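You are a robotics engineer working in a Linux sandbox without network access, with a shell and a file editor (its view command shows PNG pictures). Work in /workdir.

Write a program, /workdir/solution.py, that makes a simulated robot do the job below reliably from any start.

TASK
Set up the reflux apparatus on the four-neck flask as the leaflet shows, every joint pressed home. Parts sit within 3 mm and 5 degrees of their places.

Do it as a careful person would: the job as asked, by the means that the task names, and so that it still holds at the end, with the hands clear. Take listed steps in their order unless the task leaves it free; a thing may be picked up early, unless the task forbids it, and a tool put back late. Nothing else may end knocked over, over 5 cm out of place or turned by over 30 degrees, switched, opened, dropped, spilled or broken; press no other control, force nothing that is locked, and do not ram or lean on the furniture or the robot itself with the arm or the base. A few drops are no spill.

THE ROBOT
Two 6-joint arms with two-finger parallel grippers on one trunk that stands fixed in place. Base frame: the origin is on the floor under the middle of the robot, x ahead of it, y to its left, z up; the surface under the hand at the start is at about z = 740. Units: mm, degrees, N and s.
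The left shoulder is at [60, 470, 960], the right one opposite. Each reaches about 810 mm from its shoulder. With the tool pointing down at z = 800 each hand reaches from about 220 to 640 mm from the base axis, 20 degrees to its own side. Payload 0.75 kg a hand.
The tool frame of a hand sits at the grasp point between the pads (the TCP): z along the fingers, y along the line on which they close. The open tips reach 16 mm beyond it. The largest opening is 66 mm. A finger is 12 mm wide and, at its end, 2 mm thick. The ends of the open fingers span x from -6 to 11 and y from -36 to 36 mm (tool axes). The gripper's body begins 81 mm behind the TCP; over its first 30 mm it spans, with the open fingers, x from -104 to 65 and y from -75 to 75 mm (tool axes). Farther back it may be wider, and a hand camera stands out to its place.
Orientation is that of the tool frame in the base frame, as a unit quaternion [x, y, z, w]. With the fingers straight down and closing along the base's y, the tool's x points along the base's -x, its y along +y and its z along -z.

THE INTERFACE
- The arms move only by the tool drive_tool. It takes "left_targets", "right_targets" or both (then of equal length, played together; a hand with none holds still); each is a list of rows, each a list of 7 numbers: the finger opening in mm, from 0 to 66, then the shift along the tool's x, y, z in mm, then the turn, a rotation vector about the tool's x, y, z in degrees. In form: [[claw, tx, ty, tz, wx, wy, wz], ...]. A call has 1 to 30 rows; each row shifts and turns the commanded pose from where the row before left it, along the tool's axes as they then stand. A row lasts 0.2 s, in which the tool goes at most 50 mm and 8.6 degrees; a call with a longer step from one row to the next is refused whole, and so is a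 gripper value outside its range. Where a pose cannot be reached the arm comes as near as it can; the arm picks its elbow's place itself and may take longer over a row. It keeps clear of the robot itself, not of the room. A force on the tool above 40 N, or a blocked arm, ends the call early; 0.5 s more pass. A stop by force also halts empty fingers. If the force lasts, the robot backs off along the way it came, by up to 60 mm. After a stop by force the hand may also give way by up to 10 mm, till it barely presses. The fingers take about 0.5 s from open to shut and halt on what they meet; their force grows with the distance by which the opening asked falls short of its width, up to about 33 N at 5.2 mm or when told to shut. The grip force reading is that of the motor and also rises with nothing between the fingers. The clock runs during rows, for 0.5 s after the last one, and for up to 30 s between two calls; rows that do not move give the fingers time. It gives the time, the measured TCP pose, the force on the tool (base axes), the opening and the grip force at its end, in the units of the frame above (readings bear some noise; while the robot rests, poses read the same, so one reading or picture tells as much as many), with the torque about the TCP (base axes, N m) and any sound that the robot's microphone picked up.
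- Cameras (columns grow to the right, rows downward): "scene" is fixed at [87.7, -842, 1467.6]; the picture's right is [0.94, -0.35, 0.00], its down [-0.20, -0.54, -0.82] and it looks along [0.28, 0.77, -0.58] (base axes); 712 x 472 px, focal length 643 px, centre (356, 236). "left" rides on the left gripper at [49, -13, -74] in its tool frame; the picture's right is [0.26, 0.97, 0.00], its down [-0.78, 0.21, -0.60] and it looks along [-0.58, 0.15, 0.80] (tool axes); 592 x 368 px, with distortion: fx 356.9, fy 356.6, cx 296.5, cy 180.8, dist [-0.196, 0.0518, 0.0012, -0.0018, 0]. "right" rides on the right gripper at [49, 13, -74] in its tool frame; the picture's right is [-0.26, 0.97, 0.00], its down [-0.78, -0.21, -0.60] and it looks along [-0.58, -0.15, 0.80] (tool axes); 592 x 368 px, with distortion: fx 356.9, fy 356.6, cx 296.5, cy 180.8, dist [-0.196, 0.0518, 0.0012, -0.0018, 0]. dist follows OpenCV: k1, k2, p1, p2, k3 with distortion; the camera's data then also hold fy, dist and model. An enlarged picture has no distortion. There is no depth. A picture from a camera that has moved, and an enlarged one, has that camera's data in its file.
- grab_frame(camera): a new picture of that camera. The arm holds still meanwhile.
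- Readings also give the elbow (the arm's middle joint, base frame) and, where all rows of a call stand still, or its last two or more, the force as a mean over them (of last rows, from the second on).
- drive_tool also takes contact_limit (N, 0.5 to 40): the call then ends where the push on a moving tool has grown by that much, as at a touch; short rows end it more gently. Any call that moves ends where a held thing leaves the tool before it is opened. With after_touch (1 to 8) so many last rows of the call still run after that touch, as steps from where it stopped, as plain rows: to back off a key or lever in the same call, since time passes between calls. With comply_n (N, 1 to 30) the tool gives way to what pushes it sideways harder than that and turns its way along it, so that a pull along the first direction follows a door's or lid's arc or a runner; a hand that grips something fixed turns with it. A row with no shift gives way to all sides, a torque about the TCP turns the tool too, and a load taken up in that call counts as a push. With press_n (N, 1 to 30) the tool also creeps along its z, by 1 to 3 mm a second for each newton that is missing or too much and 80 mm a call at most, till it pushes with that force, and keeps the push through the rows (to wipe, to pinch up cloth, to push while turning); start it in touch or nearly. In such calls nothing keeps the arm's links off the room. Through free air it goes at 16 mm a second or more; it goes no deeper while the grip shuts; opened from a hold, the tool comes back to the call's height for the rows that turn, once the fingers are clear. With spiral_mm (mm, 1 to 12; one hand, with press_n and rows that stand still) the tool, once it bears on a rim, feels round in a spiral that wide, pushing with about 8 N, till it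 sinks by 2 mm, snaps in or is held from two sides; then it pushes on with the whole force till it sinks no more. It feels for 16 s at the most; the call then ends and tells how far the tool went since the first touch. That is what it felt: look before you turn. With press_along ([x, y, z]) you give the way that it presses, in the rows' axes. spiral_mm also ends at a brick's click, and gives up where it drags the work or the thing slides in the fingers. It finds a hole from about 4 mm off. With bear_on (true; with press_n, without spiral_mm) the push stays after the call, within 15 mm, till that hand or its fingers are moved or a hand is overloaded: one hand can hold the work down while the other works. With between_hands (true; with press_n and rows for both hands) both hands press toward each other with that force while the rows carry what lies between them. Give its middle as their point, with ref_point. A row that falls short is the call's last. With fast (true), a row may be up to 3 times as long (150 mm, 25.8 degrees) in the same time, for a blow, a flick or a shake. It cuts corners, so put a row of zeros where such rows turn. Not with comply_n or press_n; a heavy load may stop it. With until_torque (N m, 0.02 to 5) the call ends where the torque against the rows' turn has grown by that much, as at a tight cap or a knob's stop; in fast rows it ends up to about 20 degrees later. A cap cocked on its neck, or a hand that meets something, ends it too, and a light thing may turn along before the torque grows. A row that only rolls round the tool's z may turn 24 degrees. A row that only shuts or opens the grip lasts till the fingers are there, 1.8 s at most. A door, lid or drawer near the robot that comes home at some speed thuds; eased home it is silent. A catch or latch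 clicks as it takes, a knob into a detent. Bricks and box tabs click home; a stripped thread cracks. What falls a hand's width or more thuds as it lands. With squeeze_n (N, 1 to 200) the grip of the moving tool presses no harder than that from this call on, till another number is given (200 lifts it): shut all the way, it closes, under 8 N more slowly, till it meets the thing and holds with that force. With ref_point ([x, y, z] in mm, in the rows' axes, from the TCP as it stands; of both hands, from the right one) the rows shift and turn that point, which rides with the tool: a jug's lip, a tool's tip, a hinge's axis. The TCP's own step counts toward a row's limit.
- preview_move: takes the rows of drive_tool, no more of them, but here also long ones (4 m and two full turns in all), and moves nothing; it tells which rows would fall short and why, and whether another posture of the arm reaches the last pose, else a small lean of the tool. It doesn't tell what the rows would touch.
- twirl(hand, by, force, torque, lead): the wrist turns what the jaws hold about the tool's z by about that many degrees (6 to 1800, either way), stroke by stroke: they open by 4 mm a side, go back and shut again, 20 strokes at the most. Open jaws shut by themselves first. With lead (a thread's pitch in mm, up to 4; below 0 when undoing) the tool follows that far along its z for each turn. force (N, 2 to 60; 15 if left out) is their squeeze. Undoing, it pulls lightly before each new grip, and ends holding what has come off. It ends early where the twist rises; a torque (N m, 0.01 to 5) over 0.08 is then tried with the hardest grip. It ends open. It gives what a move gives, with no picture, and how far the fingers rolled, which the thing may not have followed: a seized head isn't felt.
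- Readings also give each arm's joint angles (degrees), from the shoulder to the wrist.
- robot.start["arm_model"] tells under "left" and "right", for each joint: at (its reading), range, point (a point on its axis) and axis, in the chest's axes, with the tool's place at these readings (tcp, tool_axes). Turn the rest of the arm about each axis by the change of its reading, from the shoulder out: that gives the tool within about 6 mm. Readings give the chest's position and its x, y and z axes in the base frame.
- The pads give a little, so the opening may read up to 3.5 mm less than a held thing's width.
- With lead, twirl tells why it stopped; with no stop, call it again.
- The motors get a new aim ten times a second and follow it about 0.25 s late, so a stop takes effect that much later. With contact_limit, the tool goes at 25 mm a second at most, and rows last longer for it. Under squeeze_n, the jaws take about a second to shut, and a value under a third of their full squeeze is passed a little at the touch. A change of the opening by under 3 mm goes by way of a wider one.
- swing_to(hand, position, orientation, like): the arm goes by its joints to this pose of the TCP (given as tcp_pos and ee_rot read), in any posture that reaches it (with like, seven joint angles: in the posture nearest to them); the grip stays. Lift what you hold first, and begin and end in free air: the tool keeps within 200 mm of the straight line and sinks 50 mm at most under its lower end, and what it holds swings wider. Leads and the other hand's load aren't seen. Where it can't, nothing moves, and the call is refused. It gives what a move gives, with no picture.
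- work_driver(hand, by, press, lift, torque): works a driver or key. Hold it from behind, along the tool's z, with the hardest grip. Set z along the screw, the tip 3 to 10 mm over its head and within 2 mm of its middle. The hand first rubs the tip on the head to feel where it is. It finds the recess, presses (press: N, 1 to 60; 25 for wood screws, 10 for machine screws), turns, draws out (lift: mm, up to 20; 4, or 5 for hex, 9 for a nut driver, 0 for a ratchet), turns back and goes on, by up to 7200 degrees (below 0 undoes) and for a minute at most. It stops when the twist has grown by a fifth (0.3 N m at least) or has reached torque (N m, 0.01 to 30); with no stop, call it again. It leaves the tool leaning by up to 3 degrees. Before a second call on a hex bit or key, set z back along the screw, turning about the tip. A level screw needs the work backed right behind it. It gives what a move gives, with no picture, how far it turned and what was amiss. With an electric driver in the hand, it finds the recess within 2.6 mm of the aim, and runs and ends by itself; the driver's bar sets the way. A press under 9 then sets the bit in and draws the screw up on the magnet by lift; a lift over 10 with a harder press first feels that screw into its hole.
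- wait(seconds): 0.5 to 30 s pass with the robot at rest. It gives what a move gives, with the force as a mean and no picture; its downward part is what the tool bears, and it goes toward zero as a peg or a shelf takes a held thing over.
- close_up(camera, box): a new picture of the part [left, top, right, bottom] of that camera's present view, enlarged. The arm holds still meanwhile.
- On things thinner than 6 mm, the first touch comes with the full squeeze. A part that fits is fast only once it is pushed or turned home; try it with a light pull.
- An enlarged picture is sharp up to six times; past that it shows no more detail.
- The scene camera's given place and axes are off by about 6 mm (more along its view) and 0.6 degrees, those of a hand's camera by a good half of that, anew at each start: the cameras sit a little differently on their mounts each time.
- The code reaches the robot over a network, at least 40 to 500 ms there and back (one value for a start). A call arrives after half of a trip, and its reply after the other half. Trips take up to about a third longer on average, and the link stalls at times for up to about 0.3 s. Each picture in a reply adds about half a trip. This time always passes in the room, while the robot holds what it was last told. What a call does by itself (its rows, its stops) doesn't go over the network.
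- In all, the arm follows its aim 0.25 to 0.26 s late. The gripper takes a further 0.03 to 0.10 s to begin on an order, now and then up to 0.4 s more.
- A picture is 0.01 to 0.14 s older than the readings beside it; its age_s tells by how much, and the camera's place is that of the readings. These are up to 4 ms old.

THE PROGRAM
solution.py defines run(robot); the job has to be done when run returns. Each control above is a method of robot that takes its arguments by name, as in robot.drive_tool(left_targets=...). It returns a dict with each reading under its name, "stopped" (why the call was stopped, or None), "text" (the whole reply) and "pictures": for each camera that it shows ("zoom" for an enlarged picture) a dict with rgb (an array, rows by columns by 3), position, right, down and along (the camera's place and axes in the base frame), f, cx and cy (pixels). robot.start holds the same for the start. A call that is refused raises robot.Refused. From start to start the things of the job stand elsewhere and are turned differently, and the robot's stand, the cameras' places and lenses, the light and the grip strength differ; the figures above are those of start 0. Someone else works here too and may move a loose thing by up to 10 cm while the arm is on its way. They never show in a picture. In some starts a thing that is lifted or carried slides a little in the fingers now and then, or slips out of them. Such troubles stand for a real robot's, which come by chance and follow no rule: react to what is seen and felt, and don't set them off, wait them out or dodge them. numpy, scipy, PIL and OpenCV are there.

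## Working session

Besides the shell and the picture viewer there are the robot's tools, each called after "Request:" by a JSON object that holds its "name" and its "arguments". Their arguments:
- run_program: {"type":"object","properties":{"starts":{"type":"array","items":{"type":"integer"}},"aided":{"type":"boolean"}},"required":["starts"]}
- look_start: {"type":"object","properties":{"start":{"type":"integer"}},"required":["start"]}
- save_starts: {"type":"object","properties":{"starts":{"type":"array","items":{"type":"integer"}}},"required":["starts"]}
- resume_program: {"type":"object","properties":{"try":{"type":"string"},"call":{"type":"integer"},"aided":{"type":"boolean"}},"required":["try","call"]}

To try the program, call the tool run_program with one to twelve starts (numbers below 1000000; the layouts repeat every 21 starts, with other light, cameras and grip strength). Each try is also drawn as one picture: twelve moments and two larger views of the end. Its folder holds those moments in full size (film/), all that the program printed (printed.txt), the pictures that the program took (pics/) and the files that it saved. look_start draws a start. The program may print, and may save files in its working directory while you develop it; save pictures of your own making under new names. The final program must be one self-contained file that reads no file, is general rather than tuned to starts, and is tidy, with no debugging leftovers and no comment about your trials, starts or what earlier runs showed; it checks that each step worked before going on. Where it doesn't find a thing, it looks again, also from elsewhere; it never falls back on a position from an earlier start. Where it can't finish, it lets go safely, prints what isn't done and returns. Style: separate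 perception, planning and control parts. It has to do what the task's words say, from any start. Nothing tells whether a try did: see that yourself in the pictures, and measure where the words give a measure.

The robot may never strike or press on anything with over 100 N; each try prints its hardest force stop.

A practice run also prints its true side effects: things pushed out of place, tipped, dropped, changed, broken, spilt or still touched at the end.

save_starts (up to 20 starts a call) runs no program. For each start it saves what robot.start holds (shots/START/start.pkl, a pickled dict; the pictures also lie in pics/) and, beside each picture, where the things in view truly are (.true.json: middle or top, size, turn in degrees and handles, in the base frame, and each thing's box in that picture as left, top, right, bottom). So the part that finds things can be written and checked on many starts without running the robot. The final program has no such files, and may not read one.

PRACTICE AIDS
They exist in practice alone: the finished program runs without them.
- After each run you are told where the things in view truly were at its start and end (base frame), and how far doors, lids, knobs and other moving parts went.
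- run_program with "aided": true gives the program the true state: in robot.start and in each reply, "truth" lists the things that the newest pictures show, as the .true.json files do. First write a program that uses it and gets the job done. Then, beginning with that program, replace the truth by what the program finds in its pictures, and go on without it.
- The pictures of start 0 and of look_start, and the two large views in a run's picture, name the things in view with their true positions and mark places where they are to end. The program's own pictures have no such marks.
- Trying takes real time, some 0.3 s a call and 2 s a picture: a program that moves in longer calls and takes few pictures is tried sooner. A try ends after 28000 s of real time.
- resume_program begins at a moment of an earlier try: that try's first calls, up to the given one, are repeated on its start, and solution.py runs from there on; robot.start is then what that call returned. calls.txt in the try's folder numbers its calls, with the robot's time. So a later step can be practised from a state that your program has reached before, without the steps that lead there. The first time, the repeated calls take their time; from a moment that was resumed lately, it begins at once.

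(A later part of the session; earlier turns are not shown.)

```bash
cd /workdir && cat src/47_planner.py
```

```text
class Surroundings:
    """What stands in the arms' way, for the world as it is known."""

    FIELD = (0.8, 0.48)     # tangents of the half angles that a hand's camera sees

    def __init__(self, world, arms):
        self.world, self.arms = world, arms
        self.rng = np.random.default_rng(0)
        self.lacking = set()        # things that have not been found, and so may stand anywhere
        self.parked = {hand: self._parking(hand) for hand in HANDS}

    def _parking(self, hand):
        """A folded posture, out of the other arm's way, in which an arm hides least from the scene camera."""
        inward = 1 if hand == 'right' else -1
        postures = [np.array([inward * swing, -35.0, 125, 0, 70, 0]) for swing in (-10, 82, -45, -82)]
        places = np.transpose(combinations((280, 400, 520), np.arange(-400, 351, 50), TABLE + np.array([20, 140, 300])))
        weights, eye = np.exp(-((places[:, 1] + 50) / 300) ** 2), self.world.eye('scene', self.postures)[:3, 3]
        hidden = [np.average(~in_sight(places, eye, arm_solids(self.world.kinematics(hand), hand, q, Arm.WIDEST)), weights=weights)
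                  for q in postures]
        return postures[np.argmin(hidden + 0.008 * np.arange(len(postures)))]

    @property
    def postures(self):
        return {hand: arm.q for hand, arm in self.arms.items()}

    def room(self, without=()):
        """All that stands in the way, but for the arms and what they hold."""
        held = [name for name, holder in self.world.holders.items() if holder]
        solids = self.world.solids(self.postures, [*without, *held]) + PLATFORM + TABLETOP
        x, y = self.world.frame('leaflet')[:2, 3] if 'leaflet' in self.world.anchors else (620, 0)
        for beside in (-700, 700) + (-280, 0, 280) * ('leaflet' not in self.world.anchors):
            solids += SHAPES['leaflet'].solids.at(upright(x, y + beside, TABLE, 0))
        return solids + Solids(pose(place=(x + 197, 0, 1000)), (100, 1500, 1000, 0, 0))

    def load(self, hand):
        """Balls, in the tool's frame, that cover what a hand holds."""
        loads = [np.c_[carry(self.world.local(name), SHAPES[name].balls[:, :3]), SHAPES[name].balls[:, 3]]
                 for name, holder in self.world.holders.items() if holder == hand]
        return np.concatenate([np.zeros((0, 4)), *loads])

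    def arm(self, hand, loaded=True):
        """An arm, with its load or without, as it stands in the other's way."""
        kinematics, arm, load = self.world.kinematics(hand), self.arms[hand], self.load(hand)
        solids = arm_solids(kinematics, hand, arm.q, arm.width, margin=float(loaded))
        return solids + Solids.balls(carry(kinematics.forward(arm.q), load[:, :3]), load[:, 3]) if loaded else solids

    def space(self, hand, also=Solids()):
        obstacles = self.room() + self.arm(other(hand)) + also
        kinematics = self.world.kinematics(hand).admitting(self.arms[hand].q, Space.LEAST_ROOM + 1)
        return Space(kinematics, hand, obstacles, self.arms[hand].width, self.load(hand))

    def _unseen(self):
        """The layer above the table in which lacking things may stand."""
        heights = [SHAPES[name].length + 20 if name in PARTS else 250 for name in self.lacking]
        return Solids(pose(place=(500, 0, TABLE)), (300, 1500, max(heights), 0, 0)) if heights else Solids()

    def route(self, hand, posture, efforts=((150, 28), (300, 28), (300, 18), (600, 12))):
        """Corner postures of a clear way for an arm, or None. An effort is a number of tries and a berth."""
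        space, start = self.space(hand, self._unseen()), self.arms[hand].q
        if space.clearance(np.array([start, posture])).min() < -10:
            space = self.space(hand)
        return next(filter(None, (Router(space, start, posture, berth).search(self.rng, tries) for tries, berth in efforts)), None)

    def stand_off(self, reach, distances):
        """The distances and postures at which a hand stops on its straight way in: far off if it can, and near."""
        kinematics, backs = self.world.kinematics(reach.hand), np.arange(BACK, max(distances) + 1, 5)
        path = [reach.posture]
        for back in backs:
            path.append(kinematics.nearest(lifted(reach.frame @ reach.hold, -back), path[-1]))
        obstacles = self.room() + self.arm(other(reach.hand))
        space = Space(kinematics, reach.hand, obstacles, reach.opening)
        clearances = space.clearance(np.array(path[1:]))
        free = np.logical_and.accumulate((clearances > min(clearances[0] - 2, 8)) & space.steady(np.array(path[1:])))
        far = [(backs[i], path[i + 1]) for i in np.nonzero(free & np.isin(backs, distances))[0][-1:]]
        return far + [(BACK, path[1])]

    def sweep(self, reach):
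        """An arm as it will stand when it has put a part down, and when it has drawn back."""
        kinematics = self.world.kinematics(reach.hand)
        path = kinematics.nearest(lifted(reach.frame @ reach.hold, [0, -BACK]), reach.posture)
        return sum((arm_solids(kinematics, reach.hand, q, reach.opening) for q in path), Solids())

    def viewpoints(self, hand, points, about_things=(), doubt=np.eye(3), also=Solids(), nearest=230.0):
        """Postures, the best first, from which a hand's camera sees the points and lessens a doubt most."""
        count, kinematics, arm, middle = 1500, self.world.kinematics(hand), self.arms[hand], points.mean(0)
        bearing, dip, roll, aside, over, away = self.rng.uniform(
            (-180, 0, -180, -0.15, -0.25, nearest), (180, 80, 180, 0.15, -0.05, nearest + 250), (count, 6)).T
        turns = about(2, bearing) @ about(1, 90 + dip) @ about(2, np.where(np.arange(count) % 3, roll / 4 - 90, roll))
        eyes = pose(turns, middle - away[:, None] * np.einsum('nij,nj->ni', turns, unit(np.c_[aside, over, np.ones(count)])))
        q = kinematics.postures(eyes @ inverse(self.world.mount(hand))).reshape(-1, 6)
        space = self.space(hand, also + self._unseen())
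        q = q[(kinematics.room(q) > 10) & space.steady(q)]
        q = q[space.clearance(q) > 25]
        eyes = kinematics.forward(q) @ self.world.mount(hand)
        places, seen = eyes[:, :3, 3], carry(inverse(eyes), points).reshape(-1, 3)
        shown = (np.abs(seen[:, :2]) < seen[:, 2:] * self.FIELD).all(1)
        shown &= in_sight(seen, np.zeros(3), finger_solids(hand, Arm.WIDEST).at(inverse(self.world.mount(hand))))
        screens = self.world.solids(self.postures, about_things) + self.arm(other(hand), loaded=False)
        shown &= in_sight(np.tile(points, (len(q), 1)), np.repeat(places, len(points), 0), screens, clear=3)
        along = unit(middle - places)
        gain = 8 * (np.eye(3) - along[:, :, None] * along[:, None]) / np.trace(doubt)
        left = np.trace(np.linalg.solve(np.eye(3) + doubt @ gain, doubt), axis1=1, axis2=2) / np.trace(doubt)
        merits = 3 * shown.reshape(-1, len(points)).mean(1) - 3 * left - norm(middle - places) / 400 - norm(q - arm.q) / 300
        return [(merits[i], hand, q[i]) for i in np.argsort(-merits)[:4]]


class Planner(Surroundings):
    """Chooses the part to move next, and the hand, the grasp and the place for it."""

    def _supposing(self, seated=(), gone=(), placed=None):
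        """A planner for the world with some parts home, taken away or placed elsewhere."""
        planner = copy.copy(self)
        planner.world = copy.deepcopy(self.world)
        for name in seated:
            planner.world.put(name, planner.seat(name), np.ones(6))
        for name in gone:
            planner.world.forget(name)
        for name, frame in (placed or {}).items():
            planner.world.put(name, frame, np.ones(6))
        return planner

    def _some(self, merits, count):
        """The indices of a varied choice among the good ones."""
        order = np.argsort(-merits - self.rng.uniform(0, 1.5, len(merits)))[:count]
        return order[merits[order] > NO_WAY / 2]

    def _assessor(self, hand, name, slack=0.0):
        beside = arm_solids(self.world.kinematics(other(hand)), other(hand), self.parked[other(hand)], Arm.WIDEST)
        return Assessor(self.world.kinematics(hand), hand, self.arms[hand].q, self.room([name]) + beside, slack)

    def _in_hand(self, name):
        hand = self.world.holders[name]
        return hand, inverse(self.world.local(name)), self.arms[hand].width + 1

    def _balls(self, name, frames):
        return carry(frames, SHAPES[name].balls[:, :3]), SHAPES[name].balls[:, 3]

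    def seat(self, name):
        """The frame that a part has when it is home."""
        host, socket = SEATS[name]
        mouth = self.world.frame(host) @ SHAPES[host].sockets[socket]
        return lifted(mouth, -PARTS[name].depth) @ pose(about(2, FACINGS.get(name, 0)))

    def turn_off_seat(self, name):
        """By how many degrees a part is turned about its axis from the way that it should face."""
        return heading((inverse(self.seat(name)) @ self.world.frame(name))[:3, 0])

    def snapped_frame(self, name):
        """The seat, turned about its axis as the part stands in it."""
        return self.seat(name) @ pose(about(2, self.turn_off_seat(name)))

    def off_seat(self, name):
        """By how many mm and degrees a part lies off its seat."""
        frame, seat = self.world.frame(name), self.seat(name)
        return norm(carry(frame - seat, PARTS[name].depth * UP)), angle_between(frame[:3, 2], seat[:3, 2])

    def in_socket(self, name):
        distance, angle = self.off_seat(name)
        return distance < 12 and angle < 12

    def _loose(self, but=None):
        return [name for name in PARTS if name in self.world.anchors and not self.world.holders[name] and name != but]

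    def _burdened(self, name):
        """Whether another part rests on this one."""
        centres, radii = self._balls(name, self.world.frame(name))
        for second in self._loose(name):
            others, sizes = self._balls(second, self.world.frame(second))
            between = others[:, None] - centres
            gaps = norm(between) - radii - sizes[:, None]
            if gaps.min() < 2 and unit(between.reshape(-1, 3)[gaps.argmin()])[2] > 0.5:
                return True
        return False

    def way_out(self, name):
        """The straight move that frees a part from where it rests, or None."""
        frame = self.world.frame(name)
        if self._burdened(name):
            return None
        sleeves = [self.world.frame(host) @ mouth for host in self.world.anchors
                   for mouth in SHAPES[host].sockets.values() if host != name and not self.world.holders[host]]
        for x, y, z in (carry(inverse(frame), mouth[:3, 3]) for mouth in sleeves):
            if np.hypot(x, y) < 8 and 0 < z < PARTS[name].depth + 5:
                return frame[:3, 2] * (z + HOVER)
        bearing, lean = combinations(np.arange(0, 360, 30), (0, 25, 50))
        lifts = 35 * (about(2, bearing) @ about(1, lean))[..., 2]
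        frames = shifted(frame, lifts[:, None] * np.array([0.15, 0.3, 0.65, 1])[:, None])
        gaps = self.world.solids(self.postures, [name]).distance(*self._balls(name, frames), far=8).min(-1)
        return lifts[(gaps.sum(1) - lean / 8).argmax()]

    def _picks(self, name, fine):
        """Both hands' options for picking a part up, if there is any."""
        lift = self.way_out(name)
        picks = [self._assessor(hand, name).options(name, self.world.frame(name), grasps_of(name, fine), lift)
                 for hand in HANDS if lift is not None]
        return [options for options in picks if options.possible.any()]

    def _can_pick(self, name):
        return bool(self._picks(name, False) or self._picks(name, True))

    def in_the_way(self, todo):
        """The part that has to be set aside first, so that each can be picked up in its turn; or None."""
        for i, name in enumerate(todo):
            if self._supposing(seated=todo[:i])._can_pick(name):
                continue
            if self._can_pick(name):
                return name
            centres, radii = self._balls(name, self.world.frame(name))
            near = sorted((second for second in todo if second != name), key=lambda second: SHAPES[second].solids.at(
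                self.world.frame(second)).distance(centres, radii, 300).min())
            for gone in (near[:1], near[1:2], near[:2], near[:3]):
                if gone and self._supposing(gone=gone)._can_pick(name):
                    return next(filter(self._can_pick, gone), None)
        return None

    def _at_seat(self, hand, name, frames, grasps, slack=0.0):
        lift = self.seat(name)[:3, 2] * (PARTS[name].depth + HOVER)
        return self._assessor(hand, name, slack).options(name, frames, grasps, lift)

    def _seating_merits(self, hand, name, faced, grasps, wanted):
        """For each wanted grasp, how well it would bring the part home."""
        merits = np.full(len(wanted), NO_WAY)
        tried = wanted if faced else np.isin(grasps.kinds, grasps.kinds[wanted])
        merits[tried] = self._at_seat(hand, name, self.seat(name), grasps[tried]).merits + grasps.merits[tried]
        best_of_kind = np.full(len(wanted), NO_WAY)
        np.maximum.at(best_of_kind, grasps.kinds, merits)
        return merits if faced else best_of_kind[grasps.kinds]

    def seating(self, name, faced):
        """How the hand that holds a part brings it home, or None."""
        hand, hold, width = self._in_hand(name)
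        frames = self.seat(name) @ pose(about(2, np.arange(0, 1 if faced else 360, 5)))
        reach = self._at_seat(hand, name, frames, Grasps.repeated(hold, width, len(frames)), slack=2.0).best()
        return reach and replace(reach, host=SEATS[name][0], direct=True)

    def _for_passing(self, name, faced, picks):
        """For each of a hand's picks, how well the other hand could take over and bring the part home."""
        grasps = grasps_of(name)
        seats = self._seating_merits(other(picks.hand), name, faced, grasps, np.ones(len(grasps.kinds), bool))
        onward, takers = np.zeros(len(picks.merits)), self._some(seats, 150)
        for i in self._some(picks.merits + picks.grasps.merits, 25):
            gaps = shared_gaps(picks.hand, picks.grasps.holds[i], picks.grasps.widths[i], grasps[takers])
            onward[i] = np.max((seats[takers] + gaps / 3)[gaps > 2], initial=0)
        return onward + picks.grasps.merits

    def picking(self, name, faced, homeward=True, shun=()):
        """How to pick a part up, best so that the same grasp brings it home, or else aside; or None."""
        picks = []
        for fine in (False, True):
            picks, found = self._picks(name, fine) or picks, []
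            for options in picks:
                for failed in shun:
                    alike = angle_between((options.frames @ options.grasps.holds)[:, :3, 2], (failed.frame @ failed.hold)[:3, 2])
                    options.merits -= 2.5 * (alike < 25) * (failed.hand == options.hand)
                found.append(options.best(self._seating_merits(options.hand, name, faced, options.grasps, options.possible)
                                          if homeward else self._for_resting(name, options)))
            if any(found):
                return replace(max(filter(None, found), key=lambda reach: reach.merit), direct=homeward)
        found = [options.best(self._for_passing(name, faced, options)) for options in picks]
        return max(found, key=lambda reach: reach.merit, default=None)

    def still_fits(self, name, reach):
        """Whether a held part can go to its place as it now sits in the fingers."""
        hand, hold, width = self._in_hand(name)
        step = gap(reach.frame @ reach.hold, reach.frame @ hold)
        if norm(step[:3]) > 15 or norm(step[3:]) > 12:
            return False
        options = self._assessor(hand, name, slack=3.0).options(name, reach.frame, Grasps.repeated(hold, width, 1), reach.lift)
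        return options.possible[0] or (norm(step[:3]) < 2.5 and norm(step[3:]) < 2.5)

    def handover(self, name, faced):
        """The giver's and the taker's reach for passing a part to the other hand in the air, or None."""
        giver, hold, width = self._in_hand(name)
        taker, grasps, room = other(giver), grasps_of(name), self.room([name])
        seats = self._seating_merits(taker, name, faced, grasps, np.ones(len(grasps.kinds), bool))
        onward = np.where(seats > NO_WAY / 2, seats, grasps.merits - 4)
        some = self._some(onward, 2500)
        gaps = shared_gaps(giver, hold, width, grasps[some])
        onward = np.where(gaps > 3, onward[some] + gaps / 3, NO_WAY)
        middles = self.rng.uniform((270, -260, 860), (430, 260, 1120), (5000, 3))
        frames = lifted(pose(Rotation.random(len(middles), self.rng).as_matrix(), middles), -hold[2, 3])
        frames = frames[room.distance(*self._balls(name, frames)).min(1) > 35]
        giving, taking = (Assessor(self.world.kinematics(hand), hand, self.arms[hand].q, room, slack)
                          for hand, slack in ((giver, 2.0), (taker, 0.0)))
        gifts = giving.options(name, frames, Grasps.repeated(hold, width, len(frames)), 0 * UP)
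        a, b = combinations(self._some(gifts.merits, 150), self._some(onward, 40))
        takes = taking.options(name, frames[a], grasps[some[b]], 0 * UP)
        for i in self._some(gifts.merits[a] + takes.merits + onward[b], 60):
            gift, take = (replace(reach, opening=reach.width + Assessor.SPARES[1])
                          for reach in (gifts.reach(a[i]), takes.reach(i)))
            if self._links_clear(gift, take) and self._links_clear(take, gift):
                return gift, replace(take, direct=seats[some[b[i]]] > NO_WAY / 2)
        return None

    def _links_clear(self, moving, resting):
        """Whether the links of an arm that comes or goes straight keep clear of the other arm."""
        kinematics = self.world.kinematics(moving.hand)
        path = kinematics.nearest(lifted(moving.frame @ moving.hold, [0, -BACK]), moving.posture)
        standing = arm_solids(self.world.kinematics(resting.hand), resting.hand, resting.posture, resting.opening)
        return Space(kinematics, moving.hand, standing, moving.opening).arm_clearance(path).min() > 10

    def _table_places(self, name):
        """Free places for a part, standing or lying on the table, and their merits."""
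        shape, around = PARTS[name], self.world.solids(self.postures, [name])
        x, y, yaw, roll, fall = self.rng.uniform((-150, -310, 0, 0, 0), (130, 320, 360, 360, 9), (6000, 5)).T
        tilt = self.rng.choice([90, 0] if name != 'thermometer' else [90], len(x))
        frames = lifted(upright(x, y, 0, yaw) @ pose(about(1, tilt) @ about(2, roll)), -shape.middle)
        steady = np.where(tilt, 1 - fall / 4, 2 if shape.length < 100 else -1)
        for rolls in ([0], np.arange(0, 360, 45)):
            frames = (frames[:400 if len(rolls) > 1 else None, None] @ pose(about(2, rolls))).reshape(-1, 4, 4)
            tilt, fall, steady = (np.repeat(some, len(rolls))[:len(frames)] for some in (tilt, fall, steady))
            centres, radii = self._balls(name, frames)
            frames[:, 2, 3] = np.where(tilt, frames[:, 2, 3] - (centres[..., 2] - radii).min(1) + fall, 0)
            free = around.distance(*self._balls(name, self.world.frame('stand') @ frames)).min(1)
            good = (free > 20) & (centres[..., 0].min(1) > -165) & (np.abs(centres[..., 1]).max(1) < 330)
            frames, tilt, fall, steady, free = (some[good] for some in (frames, tilt, fall, steady, free))
        return self.world.frame('stand') @ frames, free / 50 + steady

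    def _rests(self, name, origin):
        """Free places for a part, best away from where it came from: their hosts, frames and merits."""
        frames, merits = self._table_places(name)
        hosts = ['stand'] * len(frames)
        for host, place in CUPS.get(PARTS[name].foot, ()):
            if host in self.world.anchors:
                turned = self.world.frame(host) @ upright(*place, np.arange(0, 360, 10))
                free = self.world.solids(self.postures, [name, host]).distance(*self._balls(name, turned)).min(1)
                hosts, frames = hosts + [host] * len(turned), np.r_[frames, turned]
                merits = np.r_[merits, np.where(free > 15, free / 50 + 4, NO_WAY)]
        middles = carry(frames, PARTS[name].middle * UP)[:, :2]
        merits -= 20 * (norm(middles - carry(origin, PARTS[name].middle * UP)[:2]) < 60)
        for second in ['stand', *self._loose(name)]:
            apart = norm(middles - carry(self.world.frame(second), SHAPES[second].middle * UP)[:2])
            merits -= np.maximum((190 if second == 'stand' else 130) - apart, 0) / 20
        return hosts, frames, merits - np.abs(middles[:, 1] - self.seat(name)[1, 3]) / 200

    def _at_rests(self, hand, name, frames, hold, width):
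        lift = UP * (min(PARTS[name].depth, 70) + HOVER)
        return self._assessor(hand, name, slack=1.0).options(name, frames, Grasps.repeated(hold, width, len(frames)), lift)

    def _for_resting(self, name, picks):
        """For each of a hand's picks, how well it could set the part down elsewhere."""
        _, frames, merits = self._rests(name, self.world.frame(name))
        onward = np.full(len(picks.merits), -30.0)
        for i in self._some(picks.merits + picks.grasps.merits, 16):
            options = self._at_rests(picks.hand, name, frames, picks.grasps.holds[i], picks.grasps.widths[i])
            onward[i] = np.sort(np.r_[[-25.0] * 4, np.maximum(options.merits + merits, -25)])[-4:].mean()
        return onward + picks.grasps.merits

    def resting(self, name, todo, faced, origin):
        """How the hand that holds a part sets it down, best where it can be taken straight home from; or None."""
        hand, hold, width = self._in_hand(name)
        hosts, frames, merits = self._rests(name, origin)
        options, middles = self._at_rests(hand, name, frames, hold, width), carry(frames, PARTS[name].middle * UP)[:, :2]
        merits, first = merits + options.merits, None
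        for _ in range(6):
            if merits.max(initial=NO_WAY) < NO_WAY / 2:
                break
            i = merits.argmax()
            reach = replace(options.reach(i), host=hosts[i], merit=merits[i])
            later = self._supposing(seated=todo[:todo.index(name)], placed={name: frames[i]}).picking(name, faced)
            if later and later.direct:
                return replace(reach, direct=True)
            first = first or reach
            merits[norm(middles - middles[i]) < 70] = NO_WAY
        return first
```

```bash
cd /workdir && cat src/60_arm.py; sed -n 1,230p src/70_job.py
```

```text
# --------------------------------------------------------------------------
# Control
# --------------------------------------------------------------------------
class Setback(Exception):
    """A step did not come out as it was meant to."""


class Astray(Setback):
    """An arm did not get where it was sent, though nothing stopped it."""


class Body:
    """The robot with both its arms, and what it has heard."""

    def __init__(self, robot):
        self.robot = robot
        self.snapped = False    # whether the joint that is being made has snapped home
        self.popped = False     # whether a joint that was made before has come apart
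        self.arms = {hand: Arm(self, hand) for hand in HANDS}

    def call(self, control, **arguments):
        try:
            reply = getattr(self.robot, control)(**arguments)
        except self.robot.Refused as refusal:
            raise Setback(f'{control} was refused: {refusal}') from refusal
        for hand, arm in self.arms.items():
            if hand + '_tcp_pos' in reply:
                arm.read(reply)
        for heard in re.findall('^heard:(.*)', reply.get('text', ''), re.MULTILINE):
            for sound in re.findall('snap|pop', heard):
                self.popped |= sound == 'pop' and not self.snapped
                self.snapped = sound == 'snap'
        return reply


class Arm:
    """Drives one arm by its joints, making up for their sag and their friction."""

    SAG = np.array([0, 0.16, 0.15, 0.5, 0.35, 0.5])             # degrees for each N m of weight
    FRICTION = np.array([0.33, 0.25, 0.47, 0.12, 0.04, 0.12])   # degrees
    LOADED_FRICTION = np.array([0, 0.055, 0, 0, 0, 0])          # degrees for each N m
    WIDEST = 66.0

    def __init__(self, body, hand):
        self.body, self.hand = body, hand
        self.kinematics = Kinematics(body.robot.start, hand)
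        self.side = np.zeros(6)         # the way that each joint moved last
        self.claw = self.WIDEST
        self.read(body.robot.start)
        self.aim = self.q + self._lead(self.q)

    def read(self, reply):
        self.q, self.width = self.kinematics.read(reply, self.hand), reply[self.hand + '_grip_width']

    @property
    def empty(self):
        """Whether the fingers have closed on nothing."""
        return self.width < 2

    def _lead(self, q):
        """How far the command has to lie ahead of joints that move the way they last did."""
        loads = self.kinematics.loads(q)
        return -self.SAG * loads + (self.FRICTION + self.LOADED_FRICTION * np.abs(loads)) * self.side

    def _rows(self, aims):
        """Rows from the present command through the aims, rounded as the robot rounds them."""
        rows, last, commanded = [], self.aim, self.kinematics.forward(self.aim)
        for aim in aims:
            step = gap(self.kinematics.forward(last), self.kinematics.forward(aim))
            count = int(max(norm(step[:3]) / 47, norm(step[3:]) / 8.2)) + 1
            for share in np.arange(1, count + 1) / count:
                move = inverse(commanded) @ self.kinematics.forward(last + share * (aim - last))
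                shift, turn = move[:3, 3].round(1), turn_of(move[:3, :3]).round(2)
                commanded = commanded @ pose(rotation(turn), shift)
                rows.append([float(value) for value in (self.claw, *shift, *turn)])
            last = aim
        return rows

    def _send(self, aims):
        rows = self._rows(aims)
        for first in range(0, len(rows), 30):
            reply = self.body.call('drive_tool', **{self.hand + '_targets': rows[first:first + 30]})
            if reply['stopped']:
                self.aim, self.side = self.q.copy(), np.zeros(6)
                raise Setback(f"the {self.hand} arm was stopped: {reply['stopped']}")
        self.aim = aims[-1]

    def follow(self, path, free=True):
        """Goes by way of these postures. In free air, what is missed corrects the reckoned command."""
        if not (self.kinematics.admitting(self.q, 2).room(np.array(path)) > 0.5).all():
            raise Setback(f'the {self.hand} arm cannot reach there')
        aims, travel = [], np.abs(path[-1] - self.q).max()
        for q, step in zip(path, np.diff(np.r_[[self.q], path], axis=0)):
            self.side = np.where(np.abs(step) > 0.004, np.sign(step), 0)
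            aims.append(q + self._lead(q))
        self._send(aims)
        miss = self.q - path[-1]
        if free:
            self.aim = self.aim + miss * min(1.0, 0.5 + travel / 10)
        if np.abs(miss).max() > 6:
            raise Astray(f'the {self.hand} arm did not get where it was sent')

    def travel(self, corners, speed=1.0):
        """Goes along straight lines between postures, easing into and out of each call."""
        fine = [self.q]
        for a, b in zip([self.q, *corners], corners):
            count = int(np.abs(b - a).max()) + 1
            fine += list(a + (b - a) * np.arange(1, count + 1)[:, None] / count)
        fine = np.array(fine)
        steps = gap(self.kinematics.forward(fine[:-1]), self.kinematics.forward(fine[1:]))
        times = np.maximum.reduce([norm(steps[:, :3]) / 36, norm(steps[:, 3:]) / 7, np.abs(np.diff(fine, axis=0)).max(1) / 8])
        clock = np.r_[0, np.cumsum(times / speed + 1e-6)]
        halts = clock[np.abs(fine[:, 4]) > Space.SINGULAR + 6]
        legs = np.linspace(0, clock[-1], int(clock[-1] / 20) + 2)
        legs[1:-1] = [halts[np.abs(halts - moment).argmin()] if len(halts) else moment for moment in legs[1:-1]]
        for begin, end in itertools.pairwise(np.unique(legs)):
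            count = int(end - begin) + 4
            pace = np.minimum(np.minimum(np.arange(count) + 1, count - np.arange(count)) / 4, 1)
            moments = begin + (end - begin) * np.cumsum(pace) / pace.sum()
            self.follow(np.stack([np.interp(moments, clock, angles) for angles in fine.T], 1))

    def line(self, kinematics, tool, pace=12.0, free=True):
        """Goes straight to a pose of the tool, as the given kinematics has it, at some mm a row."""
        here = kinematics.forward(self.q)
        step, path = gap(here, tool), [self.q]
        count = int(max(norm(step[:3]) / pace, norm(step[3:]) / 4)) + 2
        for share in np.arange(1, count + 1) / count:
            path.append(kinematics.nearest(nudged(here, step * share ** 2 * (3 - 2 * share)), path[-1]))
        self.follow(path[1:], free)

    def edge(self, kinematics, tool, point, free=True):
        """A small move that brings a point of the tool to its place, without reversing a stiff joint for a trifle."""
        def apart(start, end):
            return np.concatenate([carry(end, point) - carry(start, point), gap(start, end)[..., 3:]], -1)

        here = kinematics.forward(self.q)
        slopes, wanted = 100 * apart(here, kinematics.forward(self.q + 0.01 * np.eye(6))).T, apart(here, tool)
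        used = np.ones(6, bool)
        for _ in range(4):
            step = np.zeros(6)
            step[used] = np.linalg.lstsq(slopes[:, used], wanted, rcond=0.003)[0]
            used[:3] &= (np.abs(step) > np.where(step * self.side > 0, 0.05, 0.15))[:3]
        self.follow([self.q + share * step for share in (0.6, 1)], free)

    def settle(self, kinematics, tool, point):
        """Edges on until a point of the tool rests at its place."""
        for attempt in range(10):
            if norm(carry(kinematics.forward(self.q), point) - carry(tool, point)) < 0.9 + 0.1 * attempt:
                return
            self.edge(kinematics, tool, point)

    def relax(self):
        """Takes off the push on whatever the tool touches."""
        self.side = np.zeros(6)
        self._send([self.q + self._lead(self.q)])

    def grip(self, opening):
        self.claw = float(np.clip(opening, 0, self.WIDEST))
        self._send([self.aim] * 3)
class Mover:
    """Moves the arms through the room, and looks at things from where they are best seen."""

    def __init__(self, robot):
        self.body = Body(robot)
        self.arms, self.watch = self.body.arms, Watch(self.body)
        self.world = self.watch.world
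        self.planner = Planner(self.world, self.arms)

    def frame(self, name):
        return self.world.frame(name, self.watch.postures)

    def tool(self, hand):
        return self.world.kinematics(hand).forward(self.arms[hand].q)

    def held(self, hand):
        return next((name for name, holder in self.world.holders.items() if holder == hand), None)

    def _reach(self, hand, posture, **options):
        """Whether a free way leads to a posture. An arm that goes astray on it takes another from there."""
        for left in (2, 1, 0):
            route = self.planner.route(hand, posture, **options)
            if route is None:
                return False
            try:
                self.arms[hand].travel(route[1:], 0.7 if self.held(hand) else 1.0)
                return True
            except Astray:
                if not left:
                    raise
        return False

    def go(self, hand, posture):
        if not self._reach(hand, posture):
            raise Setback(f'the {hand} arm finds no free way')

    def line(self, hand, tool, **options):
        self.arms[hand].line(self.world.kinematics(hand), tool, **options)

    def park(self, hand):
        if np.abs(self.arms[hand].q - self.planner.parked[hand]).max() > 4:
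            self.go(hand, self.planner.parked[hand])

    def overview(self):
        """Views of the whole work place from the scene camera, with the arms out of its way."""
        for hand in HANDS:
            if not self.held(hand):
                self.park(hand)
        return self.watch.overview()

    def open_wide(self, hand):
        if self.arms[hand].claw < Arm.WIDEST and self.planner.space(hand).clearance(self.arms[hand].q) > 22:
            self.arms[hand].grip(Arm.WIDEST)

    def look_at(self, points, hands=HANDS, margin=30.0, **wishes):
        """A list with one view of the points from a free hand; it is empty if none gets to see them."""
        offers = [offer for hand in hands if not self.held(hand) for offer in self.planner.viewpoints(hand, points, **wishes)]
        for _, hand, posture in sorted(offers, key=lambda offer: -offer[0])[:4]:
            self.open_wide(hand)
            if self._reach(hand, posture, efforts=[(120, 28)]):
                self.open_wide(hand)
                return [self.watch.take(hand, points, margin)]
        return []

    def look_at_facing(self, name, also=Solids()):
        """A list with a view that shows which way a part faces; it is empty if that is sure or does not matter."""
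        if name not in FACINGS or self.world.turn_doubt(name, self.watch.postures) < 1.3:
            return []
        frame, marks = self.frame(name), SHAPES[name].mark_points
        sideways = np.outer(frame[:3, 0], frame[:3, 0])
        return self.look_at(carry(frame, marks[marks[:, 1] > 0] + 6 * Y_AXIS), margin=60, doubt=sideways + 0.02 * np.eye(3), also=also)

    def _unknown_side(self, place, views):
        """A doubt that is largest in the direction in which the views tell least about a place."""
        knowledge = 0.1 * np.eye(3)
        for view in views:
            eye = self.world.eye(view.picture.camera, view.postures)
            if view.picture.shows(carry(inverse(eye), place), 20):
                along = unit(place - eye[:3, 3])
                knowledge += np.eye(3) - np.outer(along, along)
        return np.linalg.inv(knowledge)

    def _sweep(self):
        """Places on the table that together cover the work place."""
        middle = self.world.frame('stand')[:3, 3] if 'stand' in self.world.anchors else np.array([430, -50, TABLE])
        return [middle + (x, y, 50) for x, y in ((0, 200), (0, -180), (40, 40), (-40, -60), (-120, 150), (100, -200))]

    def survey(self):
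        """Looks the work place over from above, and finds all things of the job."""
        self.planner.lacking = set(SHAPES)
        views = self.watch.first_views() + self.overview()
        for attempt in range(3):
            places = self._sweep()
            for hand, turn in (('left', (0, 2, 4, 0)), ('right', (1, 3, 5, 1))):
                for i in turn:
                    area = places[i] + np.transpose(combinations((-120, 0, 120), (-170, 0, 170), 0))
                    views += self.look_at(area, [hand], 300, doubt=self._unknown_side(places[i], views), nearest=330)
                self.park(hand)
            self.watch.take_stock(views)
            if 'stand' in self.world.anchors:
                return self.find([name for name in SHAPES if name != 'stand'], views, located=True)
        raise Setback('the flask is not to be seen')

    def find(self, names, views, located=False):
        """Looks for things from ever new places, until it is sure where they are."""
        leads = {name: [carry(self.frame(name), SHAPES[name].middle * UP)] * 2 if name in self.world.anchors else []
                 for name in names}
        looks = dict.fromkeys(names, 0)
        while True:
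            for name in names if not located else ():
                self.watch.recognise(name, views)
            located = False
            self.planner.lacking = {name for name in PARTS if name not in self.world.anchors}
            names = [name for name in names if not self.watch.settles(name, views)
                     and looks[name] < (12 if name in self.planner.lacking else 3)]
            if not names:
                break
            name = min(names, key=looks.get)
            fresh = self._look_for(name, leads[name], looks[name], views)
            looks[name] += 1
            self.watch.absorb(fresh)
            views = views + fresh
        if self.planner.lacking:
            raise Setback(f"the {' and the '.join(sorted(self.planner.lacking))} cannot be found")

    def _look_for(self, name, leads, looks, views):
        """New views of where a thing is thought to be, was last, is hinted at, or might be."""
        if name in self.world.anchors:
            points, margin = self.watch.marks_of(name), 60
        elif name == 'leaflet':
            points, margin = self.world.frame('stand')[None, :3, 3] + (200, -100, 130), 400
        else:
            hints = Search(self.world, views).hints(name)
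            places = [*leads, *hints[:2], *hints[:1], *self._sweep()]
            points, margin = places[looks % len(places)][None], 140
        doubt = self._unknown_side(points.mean(0), views[-3:])
        fresh = self.look_at(points, margin=margin, about_things=[name], doubt=doubt, nearest=200 + margin / 2)
        return fresh if looks % 2 else fresh + [self.watch.take('scene', points, margin)]


class Handler(Mover):
    """Picks parts up, passes them from hand to hand and puts them in their places, by eye and by feel."""

    STAND_OFF = (130.0, 100.0, 75.0)
    NUDGED = (2, 2, 1, 1.5, 1.5, 2)                 # what may have happened to a part that stands loose
    STIRRED = (5, 5, 4, 7, 7, 7)
    GRIPPED = (1.5, 0.5, 1.5, 0.7, 2.5, 0.7)        # to a part as the fingers close, in the tool's axes
    SLID = [(1.5, 0.2, 1.5, 0.2, 1.5, 0.2), (6, 1, 6, 1, 10, 1)]
    ROLLED = (0, 0, 0, 0, 0, 3)                     # in its own axes
    RELEASED = (1, 1, 1.5, 1, 1, 3)

    def __init__(self, robot):
        super().__init__(robot)
        self.unmoved = set()    # things that were doubted since the last grasp, but were found in their places

    def _pivot(self, name):
        """The tool's axes, at the point of a part's axis that lies between the pads."""
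        hold = inverse(self.world.local(name))
        pads = carry(hold, 8 * UP)
        return pose(hold[:3, :3], pads[2] * UP)

    def _track(self, name, views, spreads, pivot, least=0.0):
        """Follows a thing into new views, allowing for ever larger moves; tells whether they show it."""
        before = best = self.world.estimate
        fidelity = 0.0
        for spread in spreads:
            self.world.estimate = before
            self.world.loosen(name, spread, pivot)
            self.world.loosen(name, self.ROLLED)
            self.watch.absorb(views, name)
            evidence = self.watch.evidence(name, views)
            if evidence.confirms and evidence.fidelity > max(fidelity + 0.03, least):
                best, fidelity = self.world.estimate, evidence.fidelity
            if fidelity > 0.76:
                break
        self.world.estimate = best
        return fidelity > 0

    def check_table(self, views, trusted=()):
        """Finds again those loose things that the views leave in doubt; tells whether there were any."""
        doubted = {name: self.watch.marks_of(name) for name in self.world.anchors
                   if name not in ('stand', 'leaflet', *self.world.seated, *trusted)
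                   and not self.world.holders[name] and self.watch.evidence(name, views).denies}
        if doubted:
            self.find(list(doubted), views)
        self.unmoved |= {name for name, marks in doubted.items()
                         if name in self.world.anchors and norm(self.watch.marks_of(name) - marks).max() < 8}
        return bool(doubted)

    def _sight(self, name, hand):
        """Makes sure from a hand's camera, and from the scene's if need be, that a part is where it was."""
        pivot, views = pose(place=PARTS[name].middle * UP), []
        for camera, spreads, least in ((hand, [self.NUDGED], 0.66), ('scene', [self.NUDGED, self.STIRRED], 0.55)):
            views.append(self.watch.take(camera, self.watch.marks_of(name), 60))
            if self._track(name, views, spreads, pivot, least):
                return views
        if not self.world.holders[name]:
            self.find([name], views + self.watch.overview())
        raise Setback(f'the {name} was not where it had been')

    def _approach(self, name, reach):
        """Brings an open hand up to a part by sight, and stops short of it."""
        hand, arm = reach.hand, self.arms[reach.hand]
        if not self.held(other(hand)):
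            self.park(other(hand))
        self.open_wide(hand)
        stops = self.planner.stand_off(reach, self.STAND_OFF)
        if self.planner.space(hand).clearance(stops[0][1]) < 8:
            arm.grip(reach.opening)
        self.go(hand, stops[0][1])
        if arm.claw != reach.opening:
            arm.grip(reach.opening)
        for i, (back, _) in enumerate(stops):
            if i:
                self.line(hand, lifted(self.frame(name) @ reach.hold, -back))
            views = self._sight(name, hand)
            step = gap(reach.frame @ reach.hold, self.frame(name) @ reach.hold)
            if not self.world.holders[name]:
                if self.check_table(views, self.unmoved) or norm(step[:3]) > 6 or norm(step[3:]) > 5:
                    raise Setback(f'things near the {name} may have moved')
        self.unmoved = set()

    def _grasp(self, name, reach):
        hand, arm = reach.hand, self.arms[reach.hand]
        self._approach(name, reach)
        tool, pads = self.frame(name) @ reach.hold, 8 * UP
        try:
            self.line(hand, lifted(tool, -8), pace=8)
            arm.edge(self.world.kinematics(hand), lifted(tool, -3), pads)
            arm.settle(self.world.kinematics(hand), tool, pads)
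```

```bash
cd /workdir && sed -n 231,560p src/70_job.py
```

```text
            local = inverse(self.tool(hand)) @ self.frame(name)
            arm.grip(0)
            if not -4.5 < arm.width - reach.width < 2.5:
                raise Setback(f'the fingers closed to {arm.width:.0f} mm, not on the {name}')
        except Setback:
            self._withdraw(hand, reach.opening)
            raise
        self.world.put(name, centred(local), (0.2, 0.2, 0.2, 0.1, 0.1, 5), hand)
        self.world.loosen(name, self.GRIPPED, self._pivot(name))

    def _withdraw(self, hand, opening):
        self.arms[hand].relax()
        self.arms[hand].grip(opening)
        self.line(hand, lifted(self.tool(hand), -BACK), pace=8)

    def _let_go(self, name, reach):
        self.world.put(name, self.frame(name), self.RELEASED)
        self._withdraw(reach.hand, reach.opening)

    def check_hold(self, name, near=()):
        """Finds how a part sits in the fingers, and how it stands to some points nearby."""
        hand = self.world.holders[name]
        if self.arms[hand].empty:
            raise Setback(f'the {name} slipped from the fingers')
        points = np.r_[self.watch.marks_of(name), np.reshape(near, (-1, 3))]
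        views = [self.watch.take(hand), self.watch.take('scene', points)]
        for looks in range(3):
            if looks:
                views += self.look_at(points, about_things=[name], doubt=self._unknown_side(points.mean(0), views))
            if self._track(name, views, self.SLID, self._pivot(name)):
                return views
        for frame in Search(self.world, views).candidates(name, 3.0):
            if norm(carry(inverse(frame), self.tool(hand)[:3, 3])[:2]) < 25:
                self.world.put(name, inverse(self.tool(hand)) @ frame, Watch.FOUND[True], hand)
                self.world.fit(name, views)
                break
        raise Setback(f'the {name} has shifted in the fingers')

    def pick(self, name, reach):
        self._grasp(name, reach)
        self.line(reach.hand, shifted(self.tool(reach.hand), reach.lift), pace=6, free=False)
        self.body.popped = False
        self.check_hold(name)

    def press(self, name, reach):
        """Takes hold of a part that stands loose in its socket, and presses it home."""
        self._grasp(name, reach)
        try:
            Lowering(self, name, reach).press()
        finally:
            self._let_go(name, reach)

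    def hand_over(self, name, gift, take):
        self.park(take.hand)
        self.go(gift.hand, gift.posture)
        self.check_hold(name)
        self._grasp(name, take)
        self._withdraw(gift.hand, gift.opening)
        self.check_hold(name)

    def put(self, name, reach, home):
        """Lowers a part into a place and lets go of it; one that goes home is pressed until it snaps."""
        hand, lowering = reach.hand, Lowering(self, name, reach)
        self.park(other(hand))
        self.go(hand, self.world.kinematics(hand).nearest(lowering.tool(lowering.top), reach.posture))
        self._take_aim(name, reach, lowering)
        self.body.snapped = False
        try:
            lowering.descend()
            if home:
                lowering.press()
            else:
                lowering.set_down()
        finally:
            if self.arms[hand].empty or self.body.snapped or lowering.offset()[0] < 10:
                self._let_go(name, reach)
            else:
                self.line(hand, lowering.tool(lowering.top), pace=6, free=False)

    def _take_aim(self, name, reach, lowering):
        """Looks at a held part and at its place until it is sure how the one lies to the other."""
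        mouth, before = lowering.frame(lowering.depth)[:3, 3], self.world.estimate
        views = self.check_hold(name, mouth)
        for enough in (0.05, 0.4, np.inf):
            doubt, fresh = lowering.doubt(), []
            if np.trace(doubt) > enough:
                points = np.r_[[mouth + 3 * lowering.way], carry(self.frame(name), np.outer((0, 15, 30), UP))]
                doubt += 1.5 * np.trace(doubt) * np.outer(lowering.way, lowering.way)
                fresh = self.look_at(points, margin=50, about_things=[name], doubt=doubt, also=self.planner.sweep(reach))
            elif reach.host == SEATS[name][0]:
                fresh = self.look_at_facing(name, self.planner.sweep(reach))
            if fresh:
                views, self.world.estimate = views + fresh, before
                if not self._track(name, views, self.SLID, self._pivot(name)):
                    raise Setback(f'the views of the {name} do not agree')
        if not self.planner.still_fits(name, reach):
            raise Setback(f'the {name} sits otherwise in the fingers than it did')


def centred(local):
    """A part's frame in the tool's axes, once the pads have pressed its axis into their middle."""
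    axis = local[:3, 2]
    between = local[:3, 3] + axis * ((8 * UP - local[:3, 3]) @ axis)
    turn = rotation(np.degrees(np.cross(axis, unit(axis * (1, 0, 1)))))
    return pose(turn @ local[:3, :3], between * (1, 0, 1) + turn @ (local[:3, 3] - between))


class Lowering:
    """The way of a held part down into a place. Heights are mm above where it is to end."""

    RIM = np.array([12, 7, 4, 1.5, -1, -3, -5.5, -8])   # mm above the mouth at which the tip is steered
    LAG = 6.5                                           # mm by which the tip may trail before it counts as caught
    PRESS = 9.0                                         # mm by which the command may go beyond the seat

    def __init__(self, mover, name, reach):
        self.mover, self.world, self.name, self.hand, self.host = mover, mover.world, name, reach.hand, reach.host
        self.place = inverse(self.world.frame(reach.host)) @ reach.frame
        self.way, self.top = unit(reach.lift), norm(reach.lift)
        self.depth = self.top - HOVER

    def frame(self, height):
        return shifted(self.world.frame(self.host) @ self.place, height * self.way)

    def tool(self, height):
        return self.frame(height) @ inverse(self.world.local(self.name))

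    def offset(self):
        """The tip's height, and how far it lies aside."""
        offset = self.mover.frame(self.name)[:3, 3] - self.frame(0)[:3, 3]
        return offset @ self.way, norm(offset - self.way * (offset @ self.way))

    def doubt(self):
        """The covariance of how far the tip lies aside from the mouth."""
        mouth = carry(inverse(self.world.frame(self.host)), self.frame(self.depth)[:3, 3])
        postures, across = self.mover.watch.postures, np.eye(3) - np.outer(self.way, self.way)
        return self.world.doubt(lambda states: (self.world.frame(self.name, postures, states)[:, :3, 3]
                                                - carry(self.world.frame(self.host, state=states), mouth)) @ across)

    def _step(self, height):
        """Sends the tip to a height, and tells by how much it trails."""
        arm, kinematics, free = self.mover.arms[self.hand], self.world.kinematics(self.hand), height > self.depth + 1
        if self.offset()[0] - height > 12 or norm(gap(self.mover.tool(self.hand), self.tool(height))[3:]) > 3:
            arm.line(kinematics, self.tool(height), pace=6, free=free)
        else:
            arm.edge(kinematics, self.tool(height), self.world.local(self.name)[:3, 3], free)
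        if arm.empty:
            raise Setback(f'the {self.name} slipped from the fingers')
        return self.offset()[0] - height

    def descend(self):
        entry = self.depth + self.RIM
        further = np.linspace(entry[-1], 4, int(entry[-1] / (7 if self.depth < 60 else 20)) + 2)[1:]
        for height in (*entry, *further):
            if height >= 4 and not self.mover.body.snapped and self._step(height) > self.LAG:
                raise Setback(f'the {self.name} caught on its way in')

    def set_down(self):
        for height in (1.5, 0, -1.5):
            if self._step(height) > 2:
                return

    def press(self):
        for height in np.arange(1.5, -self.PRESS - 1, -1.5):
            if not self.mover.body.snapped:
                self._step(height)
        if not self.mover.body.snapped:
            raise Setback(f'the {self.name} did not snap home')


class Job(Handler):
    """Takes the leaflet's steps in their order, and goes over again what did not work."""

    PATIENCE = 40       # moves without a part coming home
    ASKEW = 3.5         # degrees by which barbs and handle may point off their way

    def __init__(self, robot):
        super().__init__(robot)
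        self.aside, self.reviewed = None, {}    # the part to set aside, and the places for which that was decided
        self.origin, self.shunned = pose(), []  # where the held part came from, and the grasps tried on it
        self.passes, self.presses = 0, 0
        self.turned = []                        # the parts that were taken out again to be turned

    @property
    def todo(self):
        return [name for name in SEATS if name not in self.world.seated]

    def faced(self, name):
        return name in FACINGS and self.passes < 3

    def _missing(self, name, views):
        """Whether a seated part is not to be seen in its place, from afar or from near."""
        if not self.watch.evidence(name, views).refutes:
            return False
        return self.watch.evidence(name, self.look_at(self.watch.marks_of(name), about_things=[name])).refutes

    def _askew(self, name):
        """Whether a seated part faces too far off the way that it should."""
        for _ in range(2):
            self.watch.absorb(self.look_at_facing(name))
        return name in FACINGS and abs(self.planner.turn_off_seat(name)) > self.ASKEW

    def _reopen(self, name, reason='may have come loose'):
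        print(f'The {name} {reason}.')
        self.world.put(name, self.frame(name), self.NUDGED)

    def _look_over(self):
        """Brings the places of all things up to date, and ticks off a part that is heard and seen to be home."""
        views, due = self.overview(), self.todo[0]
        for name in self.todo:
            self.world.loosen(name, np.array(self.NUDGED) / 3, pose(place=PARTS[name].middle * UP))
        self.watch.absorb(views)
        if self.body.snapped and self.planner.in_socket(due):
            self.world.fasten(due, self.planner.snapped_frame(due))
            self.body.snapped, self.passes, self.presses, self.shunned = False, 0, 0, []
        for name in [name for name in SEATS if name in self.world.seated and self._missing(name, views)]:
            self._reopen(name)
        if due in self.world.seated and self.turned.count(due) < 3 and self._askew(due):
            self._reopen(due, 'faces the wrong way')
            self.turned, self.presses = self.turned + [due], -1
        if due in self.world.seated:
            print(f'The {due} is home.')
        self.check_table(views)
        return views

    def _next_part(self):
        places = {name: self.watch.marks_of(name)[:2] for name in self.todo}
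        if any(name not in self.reviewed or norm(places[name] - self.reviewed[name]).max() > 8 for name in places):
            self.aside, self.reviewed = self.planner.in_the_way(self.todo), places
        return self.aside or self.todo[0]

    def fetch(self):
        """Picks up the next part, or one that has to be set aside first."""
        views = self._look_over()
        if not self.todo:
            return
        name = self._next_part()
        reach = self.planner.picking(name, self.faced(name), not self.aside, self.shunned)
        if reach is None:
            self.reviewed = {}
            self.find([name, *(second for second in FURNITURE if second not in self.world.anchors)], views)
            raise Setback(f'no hand gets at the {name}')
        self.origin = reach.frame
        self.shunned.append(reach)
        if name == self.todo[0] and self.planner.in_socket(name):
            self.presses += 1
            if self.presses % 3:
                return self.press(name, reach)
        return self.pick(name, reach)

    def deliver(self, name):
        """Brings a held part home, or a step nearer to it."""
        faced, homeward = self.faced(name), name != self.aside and name == self.todo[0]
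        reach = homeward and self.planner.seating(name, faced)
        if reach:
            return self.put(name, reach, home=True)
        self.passes += homeward
        pair = homeward and self.planner.handover(name, faced)
        reach = None if pair and pair[1].direct else self.planner.resting(name, self.todo, faced, self.origin)
        if reach and (reach.direct or not pair):
            self.reviewed, self.shunned = {}, self.shunned if reach.merit < -8 else []
            return self.put(name, reach, home=False)
        if pair := pair or self.planner.handover(name, faced):
            return self.hand_over(name, *pair)
        raise Setback(f'there is no place to bring the {name} to')

    def recover(self, name, hand):
        """Looks for a part that has slipped from a hand."""
        frame = self.frame(name)
        self.world.put(name, shifted(frame, (TABLE - frame[2, 3]) * UP), np.ones(6))
        self.arms[hand].grip(30)
        self.find([name], self.watch.overview())

    def advance(self):
        if 'stand' not in self.world.anchors:
            return self.survey()
        if self.body.popped and self.world.seated:
            self.body.popped, place = False, self.planner.seat(self.todo[0])[:3, 3]
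            self._reopen(min(self.world.seated, key=lambda name: norm(self.watch.marks_of(name) - place).min()))
        for hand in HANDS:
            if name := self.held(hand):
                return self.recover(name, hand) if self.arms[hand].empty else self.deliver(name)
        if lacking := [name for name in PARTS if name not in self.world.anchors]:
            return self.find(lacking, self.watch.overview())
        return self.fetch()

    def retire(self, hand):
        """Sets down what a hand still holds, and takes the hand out of the way."""
        name = self.held(hand)
        if name and not self.arms[hand].empty:
            reach = self.planner.resting(name, [name], False, pose())
            if reach is None:
                raise Setback(f'there is no place to set the {name} down')
            self.put(name, reach, home=False)
        self.park(hand)

    @staticmethod
    def attempt(step, *arguments):
        """Whether a step goes through."""
        try:
            step(*arguments)
        except (Setback, np.linalg.LinAlgError) as setback:
            print(f'Going over it again: {setback}.')
            return False
        return True

    def run(self):
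        moves, most = 0, 0
        while self.todo and moves < self.PATIENCE:
            self.attempt(self.advance)
            moves = 0 if len(self.world.seated) > most else moves + 1
            most = max(most, len(self.world.seated))
        for hand in HANDS:
            for _ in range(4):
                if self.attempt(self.retire, hand):
                    break
        print('Not done: ' + ', '.join(self.todo) if self.todo else 'The apparatus is set up.')


def run(robot):
    Job(robot).run()
```

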